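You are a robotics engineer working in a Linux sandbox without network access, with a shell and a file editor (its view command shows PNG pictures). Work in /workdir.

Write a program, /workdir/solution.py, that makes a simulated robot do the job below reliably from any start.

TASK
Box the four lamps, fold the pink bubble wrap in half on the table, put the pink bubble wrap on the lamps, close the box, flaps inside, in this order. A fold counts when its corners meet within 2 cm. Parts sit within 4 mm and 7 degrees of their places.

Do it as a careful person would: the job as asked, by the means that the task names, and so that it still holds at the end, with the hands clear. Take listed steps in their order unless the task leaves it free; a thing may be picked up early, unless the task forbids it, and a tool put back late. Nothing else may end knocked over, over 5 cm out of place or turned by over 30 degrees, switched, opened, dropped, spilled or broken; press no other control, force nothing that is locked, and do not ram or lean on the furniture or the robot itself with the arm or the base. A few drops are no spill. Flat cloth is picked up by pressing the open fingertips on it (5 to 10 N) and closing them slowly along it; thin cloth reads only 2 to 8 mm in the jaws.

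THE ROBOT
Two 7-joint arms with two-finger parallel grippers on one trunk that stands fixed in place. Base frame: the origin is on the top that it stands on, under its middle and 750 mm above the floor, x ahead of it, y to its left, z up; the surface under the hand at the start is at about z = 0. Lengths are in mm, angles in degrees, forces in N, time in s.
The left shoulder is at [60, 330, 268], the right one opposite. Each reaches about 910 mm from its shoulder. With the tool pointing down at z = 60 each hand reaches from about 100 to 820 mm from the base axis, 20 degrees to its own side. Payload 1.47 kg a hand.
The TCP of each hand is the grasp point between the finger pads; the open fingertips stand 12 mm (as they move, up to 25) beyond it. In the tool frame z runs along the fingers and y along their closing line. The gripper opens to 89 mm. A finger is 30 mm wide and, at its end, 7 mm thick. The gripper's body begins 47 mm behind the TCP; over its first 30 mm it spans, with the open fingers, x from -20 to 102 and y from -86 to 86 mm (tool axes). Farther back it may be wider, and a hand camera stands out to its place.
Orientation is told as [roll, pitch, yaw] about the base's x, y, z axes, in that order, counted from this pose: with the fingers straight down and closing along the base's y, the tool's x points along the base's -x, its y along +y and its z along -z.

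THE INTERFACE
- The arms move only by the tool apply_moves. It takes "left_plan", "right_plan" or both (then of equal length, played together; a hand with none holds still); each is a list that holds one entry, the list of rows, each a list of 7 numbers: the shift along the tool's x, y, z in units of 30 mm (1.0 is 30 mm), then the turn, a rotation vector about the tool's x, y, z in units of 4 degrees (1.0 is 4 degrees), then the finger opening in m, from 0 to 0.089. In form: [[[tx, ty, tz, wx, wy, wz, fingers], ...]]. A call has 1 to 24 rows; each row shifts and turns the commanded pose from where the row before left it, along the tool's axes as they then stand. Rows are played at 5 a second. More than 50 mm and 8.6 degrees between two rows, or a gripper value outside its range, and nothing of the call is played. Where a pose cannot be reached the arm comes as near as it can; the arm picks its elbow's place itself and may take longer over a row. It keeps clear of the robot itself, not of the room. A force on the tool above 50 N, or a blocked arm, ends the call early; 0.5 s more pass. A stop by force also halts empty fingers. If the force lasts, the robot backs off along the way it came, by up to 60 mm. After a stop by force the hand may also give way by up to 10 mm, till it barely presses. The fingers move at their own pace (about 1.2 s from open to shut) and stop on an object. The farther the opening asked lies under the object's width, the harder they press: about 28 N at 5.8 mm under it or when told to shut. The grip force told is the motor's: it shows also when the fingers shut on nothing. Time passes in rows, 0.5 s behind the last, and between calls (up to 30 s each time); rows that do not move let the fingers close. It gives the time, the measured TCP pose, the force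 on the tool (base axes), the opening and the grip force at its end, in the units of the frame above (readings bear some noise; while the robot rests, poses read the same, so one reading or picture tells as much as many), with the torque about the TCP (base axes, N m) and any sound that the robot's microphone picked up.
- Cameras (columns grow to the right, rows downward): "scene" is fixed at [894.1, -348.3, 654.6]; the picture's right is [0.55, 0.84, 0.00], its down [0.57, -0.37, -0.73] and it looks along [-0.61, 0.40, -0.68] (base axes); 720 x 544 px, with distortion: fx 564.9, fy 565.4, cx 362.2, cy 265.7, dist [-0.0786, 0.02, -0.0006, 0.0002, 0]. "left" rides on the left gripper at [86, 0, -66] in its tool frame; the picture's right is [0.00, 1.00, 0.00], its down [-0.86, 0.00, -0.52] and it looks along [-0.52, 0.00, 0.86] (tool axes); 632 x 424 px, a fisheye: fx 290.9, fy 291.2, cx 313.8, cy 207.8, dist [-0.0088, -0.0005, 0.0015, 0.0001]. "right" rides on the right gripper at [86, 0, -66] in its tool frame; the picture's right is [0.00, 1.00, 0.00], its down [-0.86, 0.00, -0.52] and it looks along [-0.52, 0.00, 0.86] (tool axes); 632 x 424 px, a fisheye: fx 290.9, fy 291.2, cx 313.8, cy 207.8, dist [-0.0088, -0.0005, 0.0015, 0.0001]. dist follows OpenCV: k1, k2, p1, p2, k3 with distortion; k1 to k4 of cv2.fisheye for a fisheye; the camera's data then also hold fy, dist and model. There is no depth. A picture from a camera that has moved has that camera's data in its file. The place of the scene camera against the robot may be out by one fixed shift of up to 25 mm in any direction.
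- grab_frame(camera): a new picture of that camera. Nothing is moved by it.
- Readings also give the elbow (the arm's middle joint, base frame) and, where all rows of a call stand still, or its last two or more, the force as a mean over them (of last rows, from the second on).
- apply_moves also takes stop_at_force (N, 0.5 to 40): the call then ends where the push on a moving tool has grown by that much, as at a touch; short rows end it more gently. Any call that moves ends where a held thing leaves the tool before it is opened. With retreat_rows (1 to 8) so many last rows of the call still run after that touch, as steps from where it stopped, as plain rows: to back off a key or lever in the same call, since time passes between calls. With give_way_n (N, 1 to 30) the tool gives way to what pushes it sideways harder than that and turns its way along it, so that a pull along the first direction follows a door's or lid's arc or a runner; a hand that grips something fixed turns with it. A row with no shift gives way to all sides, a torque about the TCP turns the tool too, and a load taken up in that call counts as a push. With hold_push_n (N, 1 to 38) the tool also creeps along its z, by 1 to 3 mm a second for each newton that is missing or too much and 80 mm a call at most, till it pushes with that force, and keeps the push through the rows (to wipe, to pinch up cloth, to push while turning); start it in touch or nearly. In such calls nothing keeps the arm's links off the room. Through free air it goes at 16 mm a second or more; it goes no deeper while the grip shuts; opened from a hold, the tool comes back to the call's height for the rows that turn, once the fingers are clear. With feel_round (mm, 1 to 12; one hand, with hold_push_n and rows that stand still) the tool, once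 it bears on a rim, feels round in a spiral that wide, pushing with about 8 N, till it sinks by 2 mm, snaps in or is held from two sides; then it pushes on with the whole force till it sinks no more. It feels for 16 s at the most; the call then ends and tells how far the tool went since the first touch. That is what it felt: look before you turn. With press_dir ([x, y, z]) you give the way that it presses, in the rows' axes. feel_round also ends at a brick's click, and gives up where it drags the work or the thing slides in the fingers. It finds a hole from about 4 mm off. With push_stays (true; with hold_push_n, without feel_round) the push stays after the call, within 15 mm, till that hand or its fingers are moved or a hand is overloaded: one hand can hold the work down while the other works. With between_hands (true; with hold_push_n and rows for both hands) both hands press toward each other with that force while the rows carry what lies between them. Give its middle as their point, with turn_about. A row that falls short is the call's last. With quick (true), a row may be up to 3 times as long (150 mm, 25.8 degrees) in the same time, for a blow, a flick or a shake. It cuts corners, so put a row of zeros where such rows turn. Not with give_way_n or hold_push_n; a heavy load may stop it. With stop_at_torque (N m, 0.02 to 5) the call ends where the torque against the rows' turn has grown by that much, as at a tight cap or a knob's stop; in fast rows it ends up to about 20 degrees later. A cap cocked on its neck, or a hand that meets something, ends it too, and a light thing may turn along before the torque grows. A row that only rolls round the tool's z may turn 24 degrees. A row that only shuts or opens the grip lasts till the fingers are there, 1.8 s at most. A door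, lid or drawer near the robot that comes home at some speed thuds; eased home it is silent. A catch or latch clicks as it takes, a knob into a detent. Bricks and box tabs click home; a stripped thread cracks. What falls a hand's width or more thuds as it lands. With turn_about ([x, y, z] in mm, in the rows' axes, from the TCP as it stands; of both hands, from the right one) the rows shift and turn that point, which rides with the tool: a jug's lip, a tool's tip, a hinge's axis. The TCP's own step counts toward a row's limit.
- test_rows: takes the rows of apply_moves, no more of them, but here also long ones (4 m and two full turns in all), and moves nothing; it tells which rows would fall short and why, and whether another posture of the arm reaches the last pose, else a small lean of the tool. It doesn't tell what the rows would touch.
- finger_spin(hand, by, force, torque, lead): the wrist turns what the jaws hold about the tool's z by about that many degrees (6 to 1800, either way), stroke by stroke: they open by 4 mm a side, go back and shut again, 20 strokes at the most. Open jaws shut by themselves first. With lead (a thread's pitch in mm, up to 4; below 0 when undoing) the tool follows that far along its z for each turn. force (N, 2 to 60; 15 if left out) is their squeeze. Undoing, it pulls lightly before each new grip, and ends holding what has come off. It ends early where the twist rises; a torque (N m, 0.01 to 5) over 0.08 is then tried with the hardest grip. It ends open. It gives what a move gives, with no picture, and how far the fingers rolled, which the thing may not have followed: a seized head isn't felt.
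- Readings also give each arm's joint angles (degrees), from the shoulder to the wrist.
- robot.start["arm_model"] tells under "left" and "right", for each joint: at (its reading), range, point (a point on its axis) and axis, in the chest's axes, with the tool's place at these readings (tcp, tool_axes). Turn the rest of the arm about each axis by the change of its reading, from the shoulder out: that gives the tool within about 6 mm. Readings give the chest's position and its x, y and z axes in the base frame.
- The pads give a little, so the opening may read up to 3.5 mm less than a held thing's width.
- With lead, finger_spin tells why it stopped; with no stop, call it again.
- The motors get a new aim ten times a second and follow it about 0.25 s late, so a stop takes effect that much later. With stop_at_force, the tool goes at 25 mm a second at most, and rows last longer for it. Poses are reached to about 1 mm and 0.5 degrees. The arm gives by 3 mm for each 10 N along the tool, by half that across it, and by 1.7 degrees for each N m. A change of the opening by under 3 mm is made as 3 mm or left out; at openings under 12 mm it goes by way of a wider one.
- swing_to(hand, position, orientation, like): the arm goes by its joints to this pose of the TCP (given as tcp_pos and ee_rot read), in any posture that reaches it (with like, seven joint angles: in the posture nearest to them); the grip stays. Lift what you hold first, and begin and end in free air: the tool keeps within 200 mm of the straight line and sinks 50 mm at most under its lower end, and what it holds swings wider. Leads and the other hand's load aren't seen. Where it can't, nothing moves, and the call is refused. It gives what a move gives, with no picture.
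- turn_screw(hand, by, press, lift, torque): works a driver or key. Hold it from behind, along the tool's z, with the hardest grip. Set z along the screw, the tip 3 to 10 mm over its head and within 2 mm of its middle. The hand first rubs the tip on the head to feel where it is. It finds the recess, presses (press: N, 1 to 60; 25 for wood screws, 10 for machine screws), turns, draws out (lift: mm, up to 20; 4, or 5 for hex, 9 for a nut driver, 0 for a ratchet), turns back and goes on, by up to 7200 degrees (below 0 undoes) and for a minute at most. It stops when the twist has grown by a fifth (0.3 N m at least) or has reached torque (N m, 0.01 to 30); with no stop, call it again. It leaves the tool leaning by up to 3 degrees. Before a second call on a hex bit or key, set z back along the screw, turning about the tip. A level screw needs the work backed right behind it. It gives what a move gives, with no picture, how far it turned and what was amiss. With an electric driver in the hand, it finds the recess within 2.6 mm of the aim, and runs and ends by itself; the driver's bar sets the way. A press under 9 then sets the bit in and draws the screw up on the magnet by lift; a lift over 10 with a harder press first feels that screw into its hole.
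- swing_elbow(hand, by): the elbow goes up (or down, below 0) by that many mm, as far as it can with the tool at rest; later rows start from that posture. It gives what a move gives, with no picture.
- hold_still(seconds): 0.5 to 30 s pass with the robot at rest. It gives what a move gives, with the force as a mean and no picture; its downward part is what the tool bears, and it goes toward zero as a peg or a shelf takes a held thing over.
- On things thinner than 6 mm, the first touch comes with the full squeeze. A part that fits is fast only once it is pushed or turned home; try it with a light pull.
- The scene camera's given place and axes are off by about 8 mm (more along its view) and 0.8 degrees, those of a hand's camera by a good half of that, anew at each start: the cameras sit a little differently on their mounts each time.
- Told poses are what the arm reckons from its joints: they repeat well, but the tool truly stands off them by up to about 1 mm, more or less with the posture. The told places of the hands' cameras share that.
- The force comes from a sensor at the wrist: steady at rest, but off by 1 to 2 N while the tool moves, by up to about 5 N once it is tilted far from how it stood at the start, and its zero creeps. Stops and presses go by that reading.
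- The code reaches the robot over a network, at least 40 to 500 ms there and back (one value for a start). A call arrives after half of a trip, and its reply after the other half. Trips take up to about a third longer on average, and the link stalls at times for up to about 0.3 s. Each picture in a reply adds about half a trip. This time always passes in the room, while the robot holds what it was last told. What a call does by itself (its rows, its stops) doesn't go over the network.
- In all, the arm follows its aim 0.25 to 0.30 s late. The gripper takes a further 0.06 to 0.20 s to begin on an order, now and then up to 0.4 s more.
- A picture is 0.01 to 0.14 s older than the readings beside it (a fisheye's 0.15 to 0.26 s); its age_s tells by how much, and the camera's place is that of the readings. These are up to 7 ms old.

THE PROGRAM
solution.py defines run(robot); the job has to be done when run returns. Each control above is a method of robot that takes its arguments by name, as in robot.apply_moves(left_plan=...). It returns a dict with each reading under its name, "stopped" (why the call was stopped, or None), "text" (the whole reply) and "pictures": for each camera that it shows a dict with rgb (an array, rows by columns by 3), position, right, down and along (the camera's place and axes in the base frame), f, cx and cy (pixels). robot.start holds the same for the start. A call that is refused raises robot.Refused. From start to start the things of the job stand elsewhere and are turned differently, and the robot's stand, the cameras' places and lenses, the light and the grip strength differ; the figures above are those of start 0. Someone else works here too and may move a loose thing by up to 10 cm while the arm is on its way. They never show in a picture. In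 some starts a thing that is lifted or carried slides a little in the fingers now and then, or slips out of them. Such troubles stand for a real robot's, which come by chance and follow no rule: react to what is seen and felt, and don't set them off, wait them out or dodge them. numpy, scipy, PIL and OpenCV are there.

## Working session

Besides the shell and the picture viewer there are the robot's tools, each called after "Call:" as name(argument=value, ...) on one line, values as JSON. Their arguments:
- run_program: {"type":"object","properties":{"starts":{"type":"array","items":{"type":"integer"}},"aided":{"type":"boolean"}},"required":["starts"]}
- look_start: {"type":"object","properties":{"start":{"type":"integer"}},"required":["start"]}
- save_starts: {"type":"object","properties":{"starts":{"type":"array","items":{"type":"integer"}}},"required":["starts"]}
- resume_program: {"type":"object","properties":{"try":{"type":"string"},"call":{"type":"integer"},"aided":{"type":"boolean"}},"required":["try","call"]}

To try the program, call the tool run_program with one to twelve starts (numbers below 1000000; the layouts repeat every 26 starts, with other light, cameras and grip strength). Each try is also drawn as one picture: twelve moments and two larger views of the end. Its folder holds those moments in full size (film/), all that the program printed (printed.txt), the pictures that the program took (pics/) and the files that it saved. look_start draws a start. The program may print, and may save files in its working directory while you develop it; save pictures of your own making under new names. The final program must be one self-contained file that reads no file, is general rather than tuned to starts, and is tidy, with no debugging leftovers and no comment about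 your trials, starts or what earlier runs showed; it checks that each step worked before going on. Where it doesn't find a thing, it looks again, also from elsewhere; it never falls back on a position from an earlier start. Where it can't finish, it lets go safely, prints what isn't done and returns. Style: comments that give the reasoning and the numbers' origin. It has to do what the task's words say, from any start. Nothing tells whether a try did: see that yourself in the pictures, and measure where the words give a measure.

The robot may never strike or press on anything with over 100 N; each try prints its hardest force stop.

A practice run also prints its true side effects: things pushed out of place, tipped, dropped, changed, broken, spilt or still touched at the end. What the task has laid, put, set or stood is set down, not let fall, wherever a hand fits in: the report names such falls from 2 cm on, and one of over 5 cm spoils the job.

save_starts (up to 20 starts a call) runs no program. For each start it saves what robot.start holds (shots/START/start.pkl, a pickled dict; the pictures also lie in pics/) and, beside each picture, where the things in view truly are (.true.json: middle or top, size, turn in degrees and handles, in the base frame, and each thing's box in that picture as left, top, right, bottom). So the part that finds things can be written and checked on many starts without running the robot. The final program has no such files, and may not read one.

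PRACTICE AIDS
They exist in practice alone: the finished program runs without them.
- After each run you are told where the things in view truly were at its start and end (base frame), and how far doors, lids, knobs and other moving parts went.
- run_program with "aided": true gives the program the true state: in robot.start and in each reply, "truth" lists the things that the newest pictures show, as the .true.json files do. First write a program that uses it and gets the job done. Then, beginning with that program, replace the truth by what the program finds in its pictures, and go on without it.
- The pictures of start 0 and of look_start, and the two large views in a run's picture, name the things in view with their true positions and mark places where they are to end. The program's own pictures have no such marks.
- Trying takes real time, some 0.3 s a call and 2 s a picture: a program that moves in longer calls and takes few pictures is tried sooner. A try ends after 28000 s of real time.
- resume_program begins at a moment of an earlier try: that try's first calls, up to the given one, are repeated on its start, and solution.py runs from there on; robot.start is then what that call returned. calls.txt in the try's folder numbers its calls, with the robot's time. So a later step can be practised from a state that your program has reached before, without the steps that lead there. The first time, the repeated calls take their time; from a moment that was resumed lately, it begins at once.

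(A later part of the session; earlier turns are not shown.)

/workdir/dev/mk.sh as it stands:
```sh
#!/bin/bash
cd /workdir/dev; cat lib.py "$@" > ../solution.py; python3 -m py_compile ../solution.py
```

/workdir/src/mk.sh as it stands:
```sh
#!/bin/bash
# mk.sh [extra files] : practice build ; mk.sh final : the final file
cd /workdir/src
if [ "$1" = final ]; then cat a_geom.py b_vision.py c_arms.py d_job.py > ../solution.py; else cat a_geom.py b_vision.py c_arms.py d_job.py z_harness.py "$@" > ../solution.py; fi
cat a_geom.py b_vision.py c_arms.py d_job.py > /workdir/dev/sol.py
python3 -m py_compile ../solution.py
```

Call:
resume_program(try="057_start1060", call=243, aided=true)

```text
start 1060: the program ran to its end; ended at 500 s after 18 calls; force stops 0; side effects: none; picture: runs/062_start1060/film.png
truly, at the start (base frame, mm): mailer box middle [243.0, -55.0, 30.0], turned -100.0 degrees; long wrapped lamp middle [299.0, 357.0, 21.0], turned -93.0 degrees; short wrapped lamp middle [244.0, 281.0, 21.0], turned -97.0 degrees; long wrapped lamp middle [304.0, 208.0, 21.0], turned -91.0 degrees; long wrapped lamp middle [299.0, 113.0, 21.0], turned -85.0 degrees; pink bubble wrap middle [490.0, 215.0, 2.0], its own corners [[408.0, 370.0, 2.0], [408.0, 60.0, 3.0], [573.0, 60.0, 2.0], [573.0, 370.0, 2.0]], 100% lying open; table top [300.0, 150.0, 0.0], turned -90.0 degrees; lamps top [243.0, -55.0, 45.0], turned -100.0 degrees; marker pen middle [410.0, 570.0, 9.0], turned -70.0 degrees; green pass sticker middle [300.0, 558.0, 1.0], turned -70.0 degrees; mailer box tuck flap middle [513.0, -101.0, 74.0], turned to 68.0 degrees (shut 90.0, open 0.0); mailer box lid middle [421.0, -85.0, 60.0], turned to 180.9 degrees (shut 0.0, open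 180.0); white weighing tray middle [245.0, 458.0, 13.0], turned -90.0 degrees; packing card middle [530.0, 620.0, 1.0], turned -2.0 degrees; green pass sticker middle [250.0, 555.0, 1.0], turned -80.0 degrees; sticker sheet middle [250.0, 555.0, 0.0], turned -86.0 degrees
truly, at the end (base frame, mm): mailer box middle [480.0, 11.0, 30.0], turned 0.0 degrees; long wrapped lamp middle [551.0, 10.0, 24.0], turned 2.0 degrees; short wrapped lamp middle [461.0, 10.0, 24.0], turned -2.0 degrees; long wrapped lamp middle [508.0, 9.0, 24.0], turned -1.0 degrees; long wrapped lamp middle [409.0, 12.0, 24.0], turned 3.0 degrees; pink bubble wrap middle [480.0, -10.0, 56.0], its own corners [[409.0, -75.0, 29.0], [391.0, -75.0, 32.0], [556.0, -70.0, 47.0], [574.0, -74.0, 41.0]], 46% lying open; table top [300.0, 150.0, 0.0], turned -90.0 degrees; lamps top [480.0, 11.0, 45.0], turned 0.0 degrees; mailer box right flap middle [613.0, 13.0, 76.0], turned to 152.6 degrees (shut 0.0, open 180.0); mailer box lid middle [479.0, 190.0, 53.0], turned to 185.7 degrees (shut 0.0, open 180.0); mailer box left flap middle [343.0, 13.0, 58.0], turned to 180.7 degrees (shut 0.0, open 180.0); blue bin middle [349.0, -432.0, 65.0], turned -96.0 degrees; mailer box tuck flap middle [479.0, 284.0, 58.0], turned to 67.9 degrees (shut 90.0, open 0.0); large bubble wrap sheet middle [361.0, -434.0, 24.0], its own corners [[235.0, -323.0, 43.0], [206.0, -514.0, 37.0], [499.0, -544.0, 39.0], [509.0, -352.0, 39.0]], 89% lying open; small bubble wrap sheet middle [367.0, -434.0, 15.0], its own corners [[231.0, -335.0, 15.0], [215.0, -506.0, 15.0], [503.0, -534.0, 14.0], [520.0, -362.0, 15.0]], 100% lying open; small bubble wrap sheet middle [357.0, -432.0, 10.0], its own corners [[222.0, -331.0, 10.0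], [204.0, -502.0, 10.0], [492.0, -533.0, 10.0], [510.0, -362.0, 10.0]], 100% lying open
truly, parts that move: mailer box tuck flap turns from 90 (shut) to 0 (open) degrees: 68 at the start, 67.9 to 68 on the way, 67.9 at the end; mailer box lid turns from 0 (shut) to 180 (open) degrees: 180.9 at the start, 180.9 to 185.7 on the way, 185.7 at the end; mailer box right flap turns from 0 (shut) to 180 (open) degrees: 152.5 at the start, 152.5 to 152.6 on the way, 152.6 at the end; mailer box left flap turns from 0 (shut) to 180 (open) degrees: 180.6 at the start, 180.6 to 180.7 on the way, 180.7 at the end
057_start1060:243
```

```bash
cd /workdir; d=$(ls -d runs/* | tail -1); grep -E "^S" $d/notes.txt
```

```text
S start wrap top85 dx-1 dy+5 rot+18 gaps 6 16 in box c(6,-8) yaw-1 (-73,-75,38) (-73,-80,41) (90,-62,50) (92,-78,45)
S down wrap top80 dx+0 dy+12 rot+23 gaps 5 25 in box c(4,-10) yaw-2 (-76,-79,37) (-76,-77,42) (89,-61,50) (88,-86,43)
S drawn wrap top80 dx-6 dy+2 rot+6 gaps 8 11 in box c(5,-19) yaw0 (-71,-85,30) (-78,-86,33) (86,-80,46) (94,-86,41)
S up 10 45 70 14 wrap top87 dx-6 dy+6 rot+13 gaps 9 17 in box c(4,-17) yaw0 (-71,-85,33) (-78,-85,38) (86,-72,48) (94,-86,42)
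S down wrap top87 dx-6 dy+6 rot+13 gaps 9 17 in box c(4,-17) yaw0 (-71,-86,34) (-78,-85,39) (86,-72,48) (94,-86,42)
S drawn wrap top89 dx-16 dy+0 rot+0 gaps 19 17 in box c(2,-30) yaw0 (-70,-86,20) (-87,-86,28) (78,-86,40) (94,-86,34)
S up 10 45 70 20 wrap top89 dx-15 dy+2 rot+5 gaps 17 18 in box c(1,-20) yaw0 (-70,-86,30) (-86,-85,35) (78,-80,47) (94,-86,42)
S down wrap top88 dx-16 dy+2 rot+4 gaps 18 18 in box c(1,-20) yaw0 (-70,-86,30) (-87,-85,35) (77,-81,46) (94,-86,41)
S drawn wrap top95 dx-18 dy-0 rot-1 gaps 25 20 in box c(-1,-38) yaw0 (-69,-86,12) (-90,-86,25) (74,-86,39) (94,-84,36)
S up 10 45 66 28 wrap top90 dx-16 dy+2 rot+3 gaps 18 18 in box c(0,-22) yaw0 (-71,-86,29) (-89,-86,32) (76,-82,47) (93,-85,41)
```

```bash
cd /workdir; ls; wc -l src/*.py; cat mk.sh; cat src/d_job.py
```

```text
__pycache__
dev
mk.sh
pics
runs
shots
solution.py
src
start0
x
  117 src/a_geom.py
  448 src/b_vision.py
  170 src/c_arms.py
  721 src/d_job.py
   22 src/r_state.py
   22 src/res.py
   92 src/z_harness.py
 1592 total
#!/bin/bash
/workdir/src/mk.sh "$@"
# ---------------------------------------------------------------- the job

def lower_tip(axes, opening):
    """From the TCP to the lower fingertip's inner edge, for a hand that leans in its closing plane."""
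    return axes[:, 2] * tip(opening) - axes[:, 1] * np.sign(axes[2, 1]) * opening / 2


def closing_about(point, axes, start, end, rows):
    """Waypoints that change the opening while the lower fingertip stays at a point."""
    return [To(point - lower_tip(axes, opening), axes, opening) for opening in np.linspace(start, end, rows + 1)[1:]]


def runs(flags):
    """(first, one past last) of each run of true values."""
    return np.flatnonzero(np.diff(np.r_[0, flags, 0])).reshape(-1, 2)


class Job:
    """The steps. The box is slid to two work places, both counted from the bin beside it:

    for packing, with its lid away from the robot, where it covers neither lamps nor wrap;
    for closing, with its lid to the left, so that one hand is at its front and one behind the lid.
    """

    def __init__(self, robot):
        self.arms = Arms(robot)
        self.bin = self.box = self.wrap = None  # parameters as last seen
        self.lane = None  # y of the packing place
        self.doubted = []  # where a close look found no lamp
        self.closing = False  # whether the flaps may have been moved

    # ------------------------------------------------------------ getting ready

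    def get_ready(self):
        self.arms.park('left')
        self.survey()
        self.bring_box_to_pack()
        self.box = self.calibrate('right', Box, self.box)
        self.arms.park('right')
        self.arms.cameras['left'].balance(self.arms.view('left', np.array([420., self.lane + 330, 0]), 500, 180))
        if self.see_wrap() is not FlatWrap:
            raise Setback('the wrap does not lie open')
        self.wrap = self.calibrate('left', FlatWrap, self.wrap)

    def wide_views(self, hand):
        """Views of the hand's half of the table from high up, one after the other."""
        sign = 1 if hand == 'left' else -1
        for x, y in ((380, 170), (400, 0), (380, 340)):
            yield self.arms.view(hand, np.array([x, sign * y, 0.]), 520, 180)

    def survey(self):
        for view in self.wide_views('right'):
            view.camera.balance(view)
            if self.bin is None:
                self.bin = locate(Bin, view)
            if self.box is None:
                self.box = locate(Box, view)
            if self.bin is not None and self.box is not None:
                break
        else:
            raise Setback('the box and the bin beside it were not both seen')
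        # The flap on the bin's side (167 from the box's middle, x from 418 to 587) stays 20 off the rim.
        out = Bin(self.bin).v * np.sign(Bin(self.bin).v[1])
        self.lane = self.bin[1] + max((130.5 - (x - self.bin[0]) * out[0]) / out[1] for x in (418, 587)) + 187

    def calibrate(self, hand, shape, pose):
        """Finds how a camera sits on its mount: the one mount for which views from all round agree."""
        camera = self.arms.cameras[hand]
        camera.calibrated = False
        for _ in range(2):
            views = []
            for distance, swing, tilt in ((420, 0, 0), (300, -80, 20), (270, 0, 0), (300, 80, 20)):
                toward = at_height(pose, 0) - SHOULDER[hand]
                target = SHOULDER[hand] + unit(toward) * min(norm(toward), 560) + UP * shape.height
                view = self.arms.view(hand, target, distance, heading(-toward) + swing, tilt)
                seen = locate(shape, view, pose)
                if seen is not None:
                    # The mount's error explains 20 mm at most; beyond that the thing was moved.
                    views = views + [view] if apart(seen, pose) < 20 else [view]
                    pose = seen
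            if len(views) >= 3:
                fitted, support = fit(shape, views, pose)
                if support > .65:
                    camera.calibrated = True
                    return fitted
        raise Setback(f'the views of the {hand} camera do not agree')

    # ------------------------------------------------------------ moving the box

    def spot_box(self, view):
        pose = locate(OpenLid if self.closing else Box, view, self.box)
        if pose is not None:
            self.box = pose
            learn_card(view, pose)
        return pose is not None

    def box_stayed(self, view):
        """A close look past a held thing shows too little to find the box, but enough to confirm it."""
        pose, support = fit(Box, [view], self.box)
        return support > .3 and apart(pose, self.box) < 6

    def see_box(self):
        """The right camera's view from above the box."""
        self.arms.park('left')

        def from_above():
            if self.closing:
                return self.arms.view('right', Box(self.box).at(0, 30, 50), 330, 180)
            return self.arms.view('right', at_height(self.box, 50), 300)

        before, view = self.box, from_above()
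        if self.spot_box(view) and apart(before, self.box) < 40:
            return view
        if any(self.spot_box(wide) for wide in self.wide_views('right')):
            view = from_above()
            if self.spot_box(view):
                return view
        raise Setback('the open box is not to be seen')

    def bring_box_to_pack(self):
        return self.bring_box(np.array([500., self.lane, 0]), -90)

    def bring_box_to_close(self, leeway=1):
        return self.bring_box(np.array([480., self.lane + 130, 0]), 0, leeway)

    def bring_box(self, spot, yaw, leeway=1):
        """Slides the box to a place unless it is there. Gives the view that shows it there."""
        turning_spot = np.array([430., self.lane + 35, 0])  # the flaps swing clear of the bin here
        for _ in range(5):
            view = self.see_box()
            box = Box(self.box)
            if apart(box.centre, spot) < 15 * leeway and abs(box.yaw - yaw) < 5 * leeway:
                return view
            # The gripper's body, 86 to each side, must clear the bin, and the arm its own shoulder.
            wall = box.at(0, -90, 0)
            lack = max(100 - Bin(self.bin).clearance(wall), 200 - apart(wall, SHOULDER['right']))
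            if lack > 0:
                self.nudge_box(unit(turning_spot + (0, 40, 0) - box.centre), lack + 30)
            elif abs(box.yaw - yaw) > 15:
                self.drag_box([(turning_spot, None), (turning_spot, yaw), (spot, yaw)])
            else:
                self.drag_box([(spot, yaw)])
        raise Setback('the box does not come to its work place')

    def nudge_box(self, direction, distance):
        """Pushes the box from inside with the shut fingers, their tips between lamps (45) and rim (60)."""
        arms, box = self.arms, Box(self.box)
        to_wall = min(85 / max(abs(direction @ box.u), 1e-3), 75 / max(abs(direction @ box.v), 1e-3))
        start = box.centre + direction * (to_wall - 25)
        arms.swing('right', start + UP * arms.SWING_HEIGHT, pointing_down(easy_yaw('right', start, box.yaw)))
        arms.go('right', To(start + UP * 100, opening=0, rows=6))
        if not arms.go('right', To(start + UP * 73), step=6, stop_at_force=6):
            arms.shift('right', direction * (25 + distance), step=12)
        arms.go('right', To(arms.place['right'] - direction * 10), To(arms.place['right'] + UP * 100, opening=OPEN))

    def drag_box(self, stations):
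        """Slides the box through (middle, yaw) stations, held by the top 13 mm of its front wall."""
        arms, box = self.arms, Box(self.box)

        def grasp(centre, yaw, z):
            return Frame([*centre[:2], yaw]).at(0, -90, z)

        def wrist_travel(flip):
            facing = azimuth('right', grasp(box.centre, box.yaw, 0))
            now = (box.yaw + flip - facing) % 360
            return max(abs(now - 180 + (0 if yaw is None else yaw - box.yaw)
                           - azimuth('right', grasp(centre, box.yaw if yaw is None else yaw, 0)) + facing)
                       for centre, yaw in [(box.centre, None), *stations])

        flip = min((0, 180), key=wrist_travel)
        arms.swing('right', grasp(box.centre, box.yaw, 230), pointing_down(box.yaw + flip))
        arms.grip('right', 40)
        if not self.spot_box(arms.look('right')) or apart(self.box, box.centre) > 25:
            return
        box = Box(self.box)
        arms.go('right', To(grasp(box.centre, box.yaw, 95), pointing_down(box.yaw + flip)))
        if arms.go('right', To(grasp(box.centre, box.yaw, 71)), step=6, stop_at_force=8):
            return
        arms.grip('right', 0)
        way, centre, yaw = [], box.centre, box.yaw
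        for next_centre, next_yaw in stations:
            next_yaw = yaw if next_yaw is None else next_yaw
            count = int(abs(next_yaw - yaw) / 6) + 1
            for k in np.arange(1, count + 1) / count:
                between = yaw + (next_yaw - yaw) * k
                way.append(To(grasp(centre + (next_centre - centre) * k, between, 71), pointing_down(between + flip)))
            centre, yaw = next_centre, next_yaw
        arms.go('right', *way, step=20)
        arms.grip('right', 24)
        arms.go('right', To(arms.place['right'] + UP * 45), To(at_height(arms.place['right'], 210), opening=OPEN))

    # ------------------------------------------------------------ the lamps

    def box_lamps(self):
        """Side by side the lamps take 186 of the 196 mm, and a finger needs 15 beside a wall.

        So the two wide ones go in first, one near each wall; the fingers then spread what is in
        the box to the walls before the next goes into the gap, the short one last.
        """
        spread_for = None
        for _ in range(12):
            view = self.bring_box_to_pack()
            filled = lamp_columns(view, Box(self.box)) > .5
            # One to four lamps show 47, 94, 129 and 169 wide.
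            packed = int(np.searchsorted((20, 68, 111, 149), filled.sum()))
            if packed == 4:
                return
            first, last = max(runs(~filled), key=lambda run: run[1] - run[0])
            shown = np.array([filled[:first].sum(), filled[last:].sum()])
            counts = np.round(shown / 43)
            gap = np.array([first, last - 1]) - Box.INSIDE + np.minimum(counts, 1) * (2, -2)
            widest_gap = (Box.INSIDE - shown - 4 * counts) * (-1, 1)
            if spread_for != packed and np.ptp(gap) < min(np.ptp(widest_gap), 100) - 4:
                self.spread(gap, widest_gap)
                spread_for = packed
                continue
            lamps = self.see_lamps(4 - packed)
            lamp = max(lamps, key=lambda pose: pose[4] if packed < 2 else pose[3])
            # The right arm reaches 700 with the fingers down.
            hand = 'right' if apart(lamp, SHOULDER['right']) < 690 else 'left'
            lamp = self.pick_lamp(hand, lamp)
            if self.draw_out(hand, lamp):
                continue
            play = max(0, (np.ptp(gap) - lamp[4] - Lamp.BULGE) / 2 - 15.5)
            try:
                self.put_lamp(hand, lamp, gap.mean() + (play if counts[1] <= counts[0] else -play))
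            except Setback:
                self.put_back(hand, lamp)
                raise
        raise Setback('the four lamps are not all in the box')

    def see_lamps(self, wanted):
        """The lamps outside the box and the bin; if some are missing, it looks from elsewhere."""
        most = []
        for x, y, distance in ((300, 300, 400), (400, 220, 480), (240, 380, 380), (300, 60, 480)):
            toward = np.array([x, self.lane + y, 0.]) - SHOULDER['right']
            view = self.arms.view('right', SHOULDER['right'] + unit(toward) * min(norm(toward), 600), distance)
            Box(self.box).hide_in(view)
            lamps = [pose for pose in find_lamps(view) if pose[1] > self.bin[1] + 150]
            if len(lamps) >= wanted:
                return sorted(lamps, key=lambda pose: any(apart(pose, place) < 20 for place in self.doubted))[:wanted]
            most = max(most, lamps, key=len)
        if not most:
            raise Setback('a lamp is not to be seen')
        return most

    @staticmethod
    def lamp_grasp_height(lamp):
        """The fingertips go below the lamp's widest part (21 high), to 13 above the table.

        The short lamp is held higher: it goes in last, where its neighbours stop the fingers early.
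        """
        return (13 if lamp[3] > 142 else 17) + tip(lamp[4] + Lamp.BULGE)

    @staticmethod
    def crowding(hand, point):
        """How much too near the other arm a point is: a wrist is kept 190 from the other shoulder."""
        return max(0, 200 - apart(point, SHOULDER[OTHER[hand]]))

    def pick_lamp(self, hand, lamp):
        """Grips a lamp, by its middle if the hand can get there. Gives it as seen from close by."""
        arms = self.arms

        def grasp(z):
            points = [Frame(lamp).at(u, 0, z) for u in sorted(range(-50, 51, 10), key=abs)]
            return min(points, key=lambda point: self.crowding(hand, point))

        arms.park(OTHER[hand])
        yaw = easy_yaw(hand, grasp(0), lamp[2])
        arms.swing(hand, grasp(arms.SWING_HEIGHT), pointing_down(yaw))
        arms.go(hand, To(grasp(135), opening=lamp[4] + 20, rows=3))
        view = arms.look(hand)
        Box(self.box).hide_in(view)
        seen, support = fit(Lamp, [view], lamp, reaches=(24, 14, 6))
        if support < .6 or abs(seen[3] - lamp[3]) > 14:
            self.doubted.append(lamp)
            raise Setback('the lamp is no longer where it was seen')
        lamp, width = seen, seen[4] + Lamp.BULGE
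        yaw += wrapped(lamp[2] - yaw, 180)
        arms.go(hand, To(grasp(76), pointing_down(yaw), width + 14))
        if arms.go(hand, To(grasp(self.lamp_grasp_height(lamp))), step=6, stop_at_force=6):
            raise Setback('the fingers met something beside the lamp')
        # The lamps are glass: 7 mm under their width holds with about 13 N, half the full squeeze.
        arms.go(hand, To(opening=width + 1, rows=2), To(opening=width - 7, rows=3), To())
        for _ in range(2):
            if arms.squeeze(hand) < 7:
                arms.go(hand, To(opening=arms.opening[hand] - 3, rows=2), To())
        if arms.squeeze(hand) < 5:
            raise Setback('the fingers closed on no lamp')
        return lamp

    def draw_out(self, hand, lamp):
        """If the held lamp lies partly under a flap or too near the other arm, slides it out and lets go."""
        arms, frame, box = self.arms, Frame(lamp), Box(self.box)
        for shift in sorted(range(-90, 91, 10), key=abs):
            margin = 15 if shift else 0  # a hidden end may be that much farther than it seems
< truncated lines 318-454 >
...r where it was seen')
        self.wrap, opening = pose, 60
        axes = pointing_down(pose[2] + 180 + skew)
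        spot = Frame(pose).at(0, self.PINCH_V, 0)
        arms.go('left', To(spot + UP * 80, axes, opening), To(spot + UP * (tip(opening) + 14)))
        arms.go('left', To(spot + UP * (tip(opening) - 5)), step=3, stop_at_force=3)
        seen, support = fit(FlatWrap, [arms.look('left')], pose)
        if support < .35 or apart(seen, pose) > 5:
            raise Setback('the wrap is no longer where it was seen')
        arms.go('left', To(), To(opening=0, rows=12), To(rows=2), hold_push_n=7)
        arms.go('left', To(arms.place['left'] + UP * 180, pointing_down(180)), step=20)
        if not self.holds_wrap(arms.look('left')):
            raise Setback('the wrap did not come up with the fingers')

    def holds_wrap(self, view):
        """The fold of a held sheet runs from between the fingertips toward the camera."""
        arms = self.arms
        x, z = np.meshgrid(np.arange(25., 70, 3), np.arange(10., 30, 3))
        points = arms.tcp('left') + np.stack([x, np.zeros(x.shape), z], -1) @ arms.tool_axes('left').T
        flat = fit(FlatWrap, [view], self.wrap[:3])[1] > .6
        return view.share(points, Camera.pink) > .5 and not flat

    def lay_folded(self):
        """The hanging edges touch the table together; the hand then draws the fold away and down."""
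        arms = self.arms
        # Beyond where the open lid will lie (to 410 from the lane), and short of the other things.
        fold = Frame([540, self.lane + 545, 0])
        axes = leaning(180, fold.v, 45)

        def tips_at(v, z):
            return To(fold.at(0, v, z) - axes[:, 2] * 24, axes)

        arms.go('left', tips_at(-165, 170), step=15, turn_step=6)
        arms.go('left', *[tips_at(v, z) for v, z in ((-115, 120), (-65, 70), (-25, 35), (0, 12))], step=12)
        # The loop swells as it is let go. The hand backs off with it, so as not to roll the upper half.
        point = arms.place['left'] + lower_tip(axes, 7)
        way = closing_about(point, axes, 7, 70, 8)
        arms.go('left', *[to._replace(place=to.place + fold.v * .7 * max(0, to.opening - 15)) for to in way])
        here = arms.place['left']
        arms.go('left', To(here + fold.v * 15 + UP * 2), To(here + fold.v * 25 + UP * 80), step=20)
        self.wrap = np.array([*fold.at(0, 10, 0)[:2], 0, *FoldedWrap.rest])

    def cover_lamps(self):
        if self.wrap_is_inside(self.bring_box_to_close()):
            return
        try:
            self.see_fold()
        except Setback:
            self.fold_wrap()
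            self.bring_box_to_close()
            self.see_fold()
        self.take_by_fold()
        self.lay_in_box()
        if not self.wrap_is_inside(self.see_box()):
            raise Setback('the wrap does not lie inside the box')

    def wrap_is_inside(self, view):
        box = Box(self.box)
        u, v = np.meshgrid(np.arange(-130, 131, 4), np.arange(-120, 121, 4))
        pink = view.chart(box.at(u, v, 62), Camera.pink) > 0
        return pink[(abs(u) < 60) & (abs(v) < 45)].mean() > .9 and pink[(abs(u) > 110) | (abs(v) > 103)].mean() < .02

    def take_by_fold(self):
        """One finger slides under the loop and stays still while the other comes down on it."""
        arms, sheet = self.arms, Frame(self.wrap)
        axes, opening = leaning(sheet.yaw + 180, sheet.v, 45), 66
        point = sheet.at(0, -self.DEPTH, 9)
        ready = point - lower_tip(axes, opening)
        arms.swing('left', at_height(ready + sheet.v * 45, arms.SWING_HEIGHT), axes)
        arms.go('left', To(ready + sheet.v * 45 + UP * 60, opening=opening), step=20)
        if fit(FoldedWrap, [arms.look('left')], self.wrap)[1] < .6:
            raise Setback('the wrap is no longer where it was seen')
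        arms.go('left', To(ready + sheet.v * 40, rows=3), To(ready, rows=5))
        arms.go('left', *closing_about(point, axes, opening, 7, 10), To(opening=0, rows=3))
        here = arms.place['left']
        arms.go('left', *[To(here + sheet.v * v + UP * z) for v, z in ((-30, 60), (-70, 170), (-75, 250))], step=15)

    def lay_in_box(self):
        """As on the table: the free edges touch the lamps near the front, the fold goes to the hinge."""
        arms = self.arms

        u = self.AIM_U

        def tip_at(v, z):
            box = Box(self.box)
            axes = leaning(box.yaw + 180, box.v, 45)
            return To(box.at(u, v, z) - lower_tip(axes, 7), axes)

        over_table = To(arms.place['left'])
        arms.go('left', tip_at(-25, 245), step=20)
        arms.wait(1)
        view = arms.look('left')
        if not self.holds_wrap(view):
            raise Setback('the wrap is not in the fingers')
        # The fold's end shows 80 to 87 from the fingers; anything else means that it has slid.
        x = np.arange(20., 130)
        points = arms.tcp('left') + np.stack([x, 0 * x, 0 * x + 10], -1) @ arms.tool_axes('left').T
        end = x[np.argmax(np.cumsum(view.chart(points, Camera.pink)))]
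        u -= end - np.clip(end, 80, 87)
        view.hide_colour(Camera.pink)
        if not self.box_stayed(view):
            arms.go('left', over_table, step=20)
            found = self.spot_box(arms.view('right', at_height(self.box, 50), 380))
            arms.park('right')
            if not found:
                self.lay_folded()
                raise Setback('the box is no longer where it was seen')
        box, axes = Box(self.box), tip_at(0, 0).axes
        way = (-25, 245), (-25, 205), (-22, 175), (0, 125), (22, 85), (self.LAY_V, 56)
        arms.go('left', *[tip_at(v, z) for v, z in way], step=12)
        opening = closing_about(box.at(u, *way[-1]), axes, 7, 70, 8)
        arms.go('left', *[to._replace(place=to.place + box.v * self.ROLL * max(0, to.opening - 15)) for to in opening])
        here = arms.place['left']
        arms.go('left', To(here + box.v * 25 + UP * 10), To(here + box.v * 45 + UP * 30), step=10)
        arms.shift('left', box.v * 90 + UP * 120, step=20)

    # ------------------------------------------------------------ closing

    def close_box(self):
        if not (self.closing and self.see_lowered_lid()):
            self.fold_flaps()
            self.lower_lid()
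        self.tuck_in()
        if not self.see_lowered_lid() or self.box[3] > 3.5:
            raise Setback('the lid does not stay shut')

    def fold_flaps(self):
        self.closing = True
        # Each flap shoves the wrap's upper half sideways. The sheet's own skew is toward +u, so
        # the +u flap comes last and takes some of it back.
        for side in self.ORDER:
            if not self.flap_is_in(self.bring_box_to_close(leeway=2.5), side):
                self.fold_flap(side)
        view = self.see_box()
        if not all(self.flap_is_in(view, side) for side in (-1, 1)):
            raise Setback('a flap does not stay in')

    def flap_is_in(self, view, side):
        """Whether its outer face shows beyond the slot, where it would at 45 degrees or less."""
        v, r = np.meshgrid(np.arange(-60, 61, 5), np.arange(62, 73, 2))
        return view.share(Box(self.box).on_flap(side, 42, v, r), Camera.outer_card) > .5

    def fold_flap(self, side):
        """The shut fingers slide under the flap from the front, sweep it over and press it flat."""
        arms, box = self.arms, Box(self.box)
        axes = leaning(box.yaw + 90, -box.v, 40)

        def tips_at(u, v, z):
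            return To(box.at(side * u, v, z) - axes[:, 2] * tip(0), axes, 0)

        arms.swing('right', tips_at(150, -125, 190).place, axes)
        arms.go('right', tips_at(150, -125, 120)._replace(rows=5))
        if arms.go('right', tips_at(150, -125, 22), step=6, stop_at_force=6):
            raise Setback('the fingers met something in front of the flap')
        arc = (150, -72, 22), (148, -72, 50), (140, -70, 78), (122, -66, 98), (100, -60, 108), (72, -58, 102), (55, -58, 85)
        arms.go('right', *[tips_at(*point) for point in arc], step=14)
        arms.go('right', tips_at(50, -58, 71), step=5)
        arms.wait(3)  # the crease sets a little; let go, the flap springs back to about 36 degrees
        arms.go('right', tips_at(55, -58, 90), tips_at(70, -60, 130), tips_at(70, -90, 170), step=20)
        arms.grip('right', OPEN)

    def on_lid(self, angle):
        """Where the left hand's shut fingers, leant 40 degrees back, go to hold the lid at an angle.

        First their flat lifts the lid's end from below, then their tips push on its outer face,
        nearer to the hinge as it comes down, so as to leave room for the other hand.
        """
        box = Box(self.box)
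        axes = leaning(box.yaw + 90, box.v, 40)
        outward = box.v * sind(angle) + UP * cosd(angle)
        if angle > 130:
            point = box.on_lid(angle, 0, 176) + axes[:, 2] * 16 - axes[:, 0] * 16.5
        elif angle > 40:
            point = box.on_lid(angle, 0, 160) + outward * 1.5 - axes[:, 0] * 15
        else:
            point = box.on_lid(angle, 0, np.interp(angle, (12, 40), (150, 130))) + outward * 1.5 + axes[:, 0] * 15
        return To(point - axes[:, 2] * tip(0), axes, 0)

    def right_tips_at(self, v, z, lean, edge):
        """The right hand from the front, open to 80, with the upper (1) or lower (-1) edge of its tips at (v, z)."""
        box = Box(self.box)
        axes = leaning(box.yaw + 90, -box.v, lean)
        return To(box.at(0, v, z) - axes[:, 2] * tip(80) + axes[:, 0] * 15 * edge, axes, 80)

    def raise_lid(self):
        """Bends up a lid that has sagged nearly to the table, from its side, where there is room under it."""
        arms, box = self.arms, Box(self.box)
        axes = leaning(box.yaw + 180, -box.u, 40)

        def tips_at(u, angle):
            point = box.on_lid(angle, u, 110) - UP * 19 - axes[:, 2] * tip(0)
            return To(point, axes, 0)

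        beside = tips_at(-135, 195)
        arms.swing('left', at_height(beside.place, arms.SWING_HEIGHT), axes)
        arms.go('left', To(beside.place + UP * 40, opening=0, rows=6), beside._replace(rows=3))
        arms.go('left', *[tips_at(-90, angle) for angle in (195, 180, 165, 150, 135)], step=12)
        arms.wait(3)
        arms.go('left', *[tips_at(-90, angle) for angle in (150, 165, 180)], tips_at(-135, 180), step=12)

    def lower_lid(self):
        """The right hand holds both flaps down, one with each finger, till the lid is over them."""
        arms = self.arms
        if self.box[3] > 190:
            arms.park('right')
            self.raise_lid()
            self.see_box()
        box, hover = Box(self.box), self.right_tips_at(-72, 188, 45, -1)
        arms.swing('right', at_height(hover.place, max(hover.place[2], arms.SWING_HEIGHT)), hover.axes)
        arms.go('right', self.right_tips_at(-72, 150, 45, -1)._replace(rows=5))
        arms.go('right', self.right_tips_at(-72, 68, 45, -1), step=12)
        arms.go('right', self.right_tips_at(-72, 58, 45, -1), step=3)
        # The left fingers come in from beyond the tuck, 3 mm above the table.
        under = self.on_lid(188.5)
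        behind = under.place + box.v * 50
        arms.swing('left', at_height(behind, 230), under.axes)
        arms.go('left', To(behind + UP * 60, opening=0, rows=5), To(behind, rows=3), under._replace(rows=3))
        arms.go('left', *[self.on_lid(angle) for angle in np.linspace(188.5, 35, 22)[1:]], step=25)
        here = arms.place['right']
        arms.go('right', To(here + UP * 6), To(here + UP * 8 - box.v * 60), step=15)

    def tuck_in(self):
        """The tuck stands at 68 degrees and so points past the front wall; it has to be bent to 90."""
        arms = self.arms
        ready = {'right': self.right_tips_at(-135, 106, 55, 1), 'left': self.on_lid(35)}
        for hand, to in ready.items():
            if norm(arms.place[hand] - to.place) > 100:
                arms.swing(hand, at_height(to.place, 260), to.axes)
                arms.go(hand, to._replace(rows=6))
        arms.go('left', *[self.on_lid(angle) for angle in (28, 20, 14, 12.2)])
        arms.go('right', ready['right'])
        # Card springs back the less the longer it is held: first the lid's hinge and the flaps are set.
        arms.go('left', self.on_lid(4), step=6)
        arms.go('left', self.on_lid(-2), step=2, stop_at_force=2)
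        arms.wait(30)
        arms.go('left', self.on_lid(12.2), step=12)
        # The right fingertips follow the tuck's end on its arc; then the lid comes down and they leave.
        arc = [(-110, 106), (-104, 103), (-102, 95), (-99, 88), (-94, 81), (-89, 76)] + [(-84, 73)] * 4
        right = [self.right_tips_at(v, z, 55, 1) for v, z in arc + [(-105, 73), (-125, 73), (-125, 73)]]
        left = [self.on_lid(angle) for angle in [12.2] * 7 + [10.3, 7.7, 6.2, 3.9, 1.7, 0]]
        arms.play({'right': [to[:3] for to in right], 'left': [to[:3] for to in left]})
        arms.wait(30)
        arms.shift('left', UP * 28, step=1.5)  # eased off slowly, the lid gathers no speed to jump open
        arms.shift('left', UP * 62)
        arms.go('right', self.right_tips_at(-150, 200, 55, 1))

    def see_lowered_lid(self):
        self.arms.park('left')
        view = self.arms.view('right', at_height(self.box, 60), 300, 180)
        pose = locate(LoweredLid, view, np.r_[self.box[:3], LoweredLid.rest])
        if pose is not None:
            self.box = pose
        return pose is not None

    # ------------------------------------------------------------ when something went wrong

    def let_go(self):
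        """Sets down whatever a hand may hold, opens it and lifts it clear."""
        arms = self.arms
        for hand in SHOULDER:
            if arms.squeeze(hand) > 4 and arms.width(hand) > 1:
                arms.go(hand, To(at_height(arms.place[hand], min(40, arms.place[hand][2]))), step=6, stop_at_force=4)
                arms.grip(hand, min(arms.width(hand) + 16, OPEN))
            arms.rise(hand, arms.SWING_HEIGHT)
            arms.grip(hand, OPEN)


def run(robot):
    job = Job(robot)
    steps = [('make room and set up the cameras', job.get_ready, 3),
             ('box the four lamps', job.box_lamps, 7),
             ('fold the wrap in half', job.fold_wrap, 4),
             ('put the wrap on the lamps', job.cover_lamps, 4),
             ('close the box', job.close_box, 4)]
    for number, (name, step, attempts) in enumerate(steps):
        for _ in range(attempts):
            try:
                step()
                break
            except (Setback, ValueError) as setback:  # the second: a fit that ran wild
                print(f'Could not {name}: {setback}')
                try:
                    job.let_go()
                except Setback as second:
                    print(f'Could not lift the hands clear: {second}')
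        else:
            print('Not done:', '; '.join(name for name, _, _ in steps[number:]))
            return
    print('Done.')
```

```bash
cd /workdir; sed -n 268,412p src/d_job.py
```

```text
        arms.park(OTHER[hand])
        yaw = easy_yaw(hand, grasp(0), lamp[2])
        arms.swing(hand, grasp(arms.SWING_HEIGHT), pointing_down(yaw))
        arms.go(hand, To(grasp(135), opening=lamp[4] + 20, rows=3))
        view = arms.look(hand)
        Box(self.box).hide_in(view)
        seen, support = fit(Lamp, [view], lamp, reaches=(24, 14, 6))
        if support < .6 or abs(seen[3] - lamp[3]) > 14:
            self.doubted.append(lamp)
            raise Setback('the lamp is no longer where it was seen')
        lamp, width = seen, seen[4] + Lamp.BULGE
        yaw += wrapped(lamp[2] - yaw, 180)
        arms.go(hand, To(grasp(76), pointing_down(yaw), width + 14))
        if arms.go(hand, To(grasp(self.lamp_grasp_height(lamp))), step=6, stop_at_force=6):
            raise Setback('the fingers met something beside the lamp')
        # The lamps are glass: 7 mm under their width holds with about 13 N, half the full squeeze.
        arms.go(hand, To(opening=width + 1, rows=2), To(opening=width - 7, rows=3), To())
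        for _ in range(2):
            if arms.squeeze(hand) < 7:
                arms.go(hand, To(opening=arms.opening[hand] - 3, rows=2), To())
        if arms.squeeze(hand) < 5:
            raise Setback('the fingers closed on no lamp')
        return lamp

    def draw_out(self, hand, lamp):
        """If the held lamp lies partly under a flap or too near the other arm, slides it out and lets go."""
        arms, frame, box = self.arms, Frame(lamp), Box(self.box)
        for shift in sorted(range(-90, 91, 10), key=abs):
            margin = 15 if shift else 0  # a hidden end may be that much farther than it seems
            corners = [frame.at(shift + end * (lamp[3] / 2 + margin), side * lamp[4] / 2, 0) for end in (-1, 1) for side in (-1, 1)]
            crowded = any(self.crowding(hand, frame.at(shift + end * margin, 0, 0)) for end in (-1, 1))
            if not crowded and not any(box.covers(corner, 6) for corner in corners):
                break
        if shift:
            arms.shift(hand, frame.u * shift, step=12)
            arms.grip(hand, arms.width(hand) + 14)
            arms.rise(hand, 120)
        return bool(shift)

    def put_lamp(self, hand, lamp, u):
        arms, box, seat = self.arms, Box(self.box), self.lamp_grasp_height(lamp)
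        yaw = easy_yaw(hand, box.at(u, 0, 0), box.yaw + 90)
        over_box = To(box.at(u, 0, 120), pointing_down(yaw)), To(box.at(u, 0, seat + 68))

        def past_lamp(view):
            held = np.stack(np.meshgrid((-95, 95), (-28, 28), (seat - 42, seat)), -1).reshape(-1, 3)
            view.hide(arms.tcp(hand) + held @ arms.tool_axes(hand).T)
            return view

        arms.go(hand, To(at_height(arms.place[hand], 120), rows=3), *over_box)
        # One picture shows how the lamp sits in the fingers and whether the box is still there.
        view = arms.look(hand)
        offset = self.lamp_offset(hand, view, lamp, seat)
        if not self.box_stayed(past_lamp(view)):
            if not self.box_stayed(past_lamp(arms.view(hand, box.at(0, 0, 50), 330))):
                raise Setback('the box is no longer where it was seen')
            arms.go(hand, *over_box)
        if abs(offset) > 18:
            raise Setback('the lamp is held too far from its middle')
        forward = -level(yaw)
        aim = box.at(u, 0, 0) - forward * offset
        # The long lamps have 2.5 mm to spare at each end. Where one meets the rim (it then stops
        # over 30 high), it is tried a little to either side.
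        for dodge in (0, 4, -4, 9, -9):
            spot = aim + forward * dodge
            arms.go(hand, To(at_height(arms.place[hand], seat + 66)), To(spot + UP * (seat + 66), pointing_down(yaw)))
            arms.go(hand, To(spot + UP * (seat + 4)), step=5, stop_at_force=5)
            if arms.tcp(hand)[2] < seat + 30:
                arms.grip(hand, arms.width(hand) + 7)
                arms.shift(hand, UP * 60, step=15)
                return
        raise Setback('the lamp does not go into the box')

    def put_back(self, hand, lamp):
        """Sets a lamp that is still held down where it was taken from."""
        arms = self.arms
        if arms.squeeze(hand) > 4:
            seat = self.lamp_grasp_height(lamp)
            arms.rise(hand, 140)
            arms.go(hand, To(at_height(lamp, 140), pointing_down(easy_yaw(hand, at_height(lamp, 0), lamp[2]))))
            arms.go(hand, To(at_height(lamp, seat + 1)), step=6, stop_at_force=5)
            arms.grip(hand, arms.width(hand) + 14)

    def lamp_offset(self, hand, view, lamp, seat):
        """How far the held lamp's middle is from the TCP along the tool's x, by the end under the camera."""
        arms = self.arms
        if arms.squeeze(hand) < 4:
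            raise Setback('the lamp is not in the fingers')
        x, y = np.meshgrid(np.arange(25., 125), np.arange(-12., 13, 2))
        pixels = view.project(arms.tcp(hand) + np.stack([x, y, np.full(x.shape, seat - 18)], -1) @ arms.tool_axes(hand).T)
        blueness = np.median(chroma(view.sample(view.smooth, pixels)) @ Camera.BLUER, 0)
        # The film is 0.11 bluer than the card behind it, and half of that 2 mm before its end.
        film = (blueness > blueness[:20].mean() - .06) & view.sample(view.free, pixels).all(0)
        return x[0, np.argmin(film)] + 1 - lamp[3] / 2

    def spread(self, gap, widest_gap):
        """Opens the fingers (9 thick each) in a gap, so that they push the lamps to the walls."""
        arms, box = self.arms, Box(self.box)
        axes = pointing_down(easy_yaw('right', box.centre, box.yaw + 90))
        arms.swing('right', box.at(gap.mean(), 0, arms.SWING_HEIGHT), axes)
        arms.go('right', To(box.at(gap.mean(), 0, 85), opening=0, rows=6))
        arms.go('right', To(box.at(gap.mean(), 0, 38)), step=6, stop_at_force=5)
        opening = min(np.ptp(widest_gap) - 18, OPEN)
        arms.go('right', To(box.at(widest_gap.mean(), 0, arms.place['right'][2]), opening=opening, rows=10))
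        arms.go('right', To(opening=opening - 8, rows=2), To(arms.place['right'] + UP * 70))

    # ------------------------------------------------------------ the wrap

    SKEW, AIM_U, PINCH_V, DEPTH, ORDER, PUSH, LAY_V, ROLL = 9.5, 2, 0, 29, (-1, 1), 140.5, 39, 0

    def see_wrap(self):
        """Finds the wrap on the table with the left camera. Gives its shape, flat or folded."""
        arms = self.arms
        arms.park('right')
        for x, y, distance in ((500, 380, 420), (400, 250, 500), (450, 520, 500)):
            view = arms.view('left', np.array([x, self.lane + y, 0.]), distance, 180)
            Box(self.box).hide_in(view)
            for shape in (FlatWrap, FoldedWrap):
                self.wrap = locate(shape, view)
                if self.wrap is not None:
                    return shape
        raise Setback('the wrap is not to be seen lying open or folded')

    def fold_wrap(self):
        if self.see_wrap() is FlatWrap:
            if apart(self.box, (500, self.lane)) > 30:
                self.bring_box_to_pack()
                self.see_wrap()
            self.pinch_middle()
            self.lay_folded()
        self.see_fold()
        if self.wrap[4] > self.PUSH:
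            self.even_edges()
            self.see_fold()

    def even_edges(self):
        """The shut fingers push against the upper half's edge, which rolls back till both edges are level."""
        arms, sheet = self.arms, Frame(self.wrap)
        start = sheet.at(0, -self.wrap[4] - 22, tip(0))
        arms.swing('left', at_height(start, arms.SWING_HEIGHT), pointing_down(sheet.yaw + 180))
        arms.go('left', To(start + UP * 10, opening=0, rows=6))
        arms.go('left', To(start - UP * 6), step=3, stop_at_force=3)
        arms.shift('left', UP * .5 + sheet.v * 50, step=5)
        here = arms.place['left']
        arms.go('left', To(here - sheet.v * 12 + UP * 5), To(at_height(here - sheet.v * 12, 120)), To(opening=OPEN))
```

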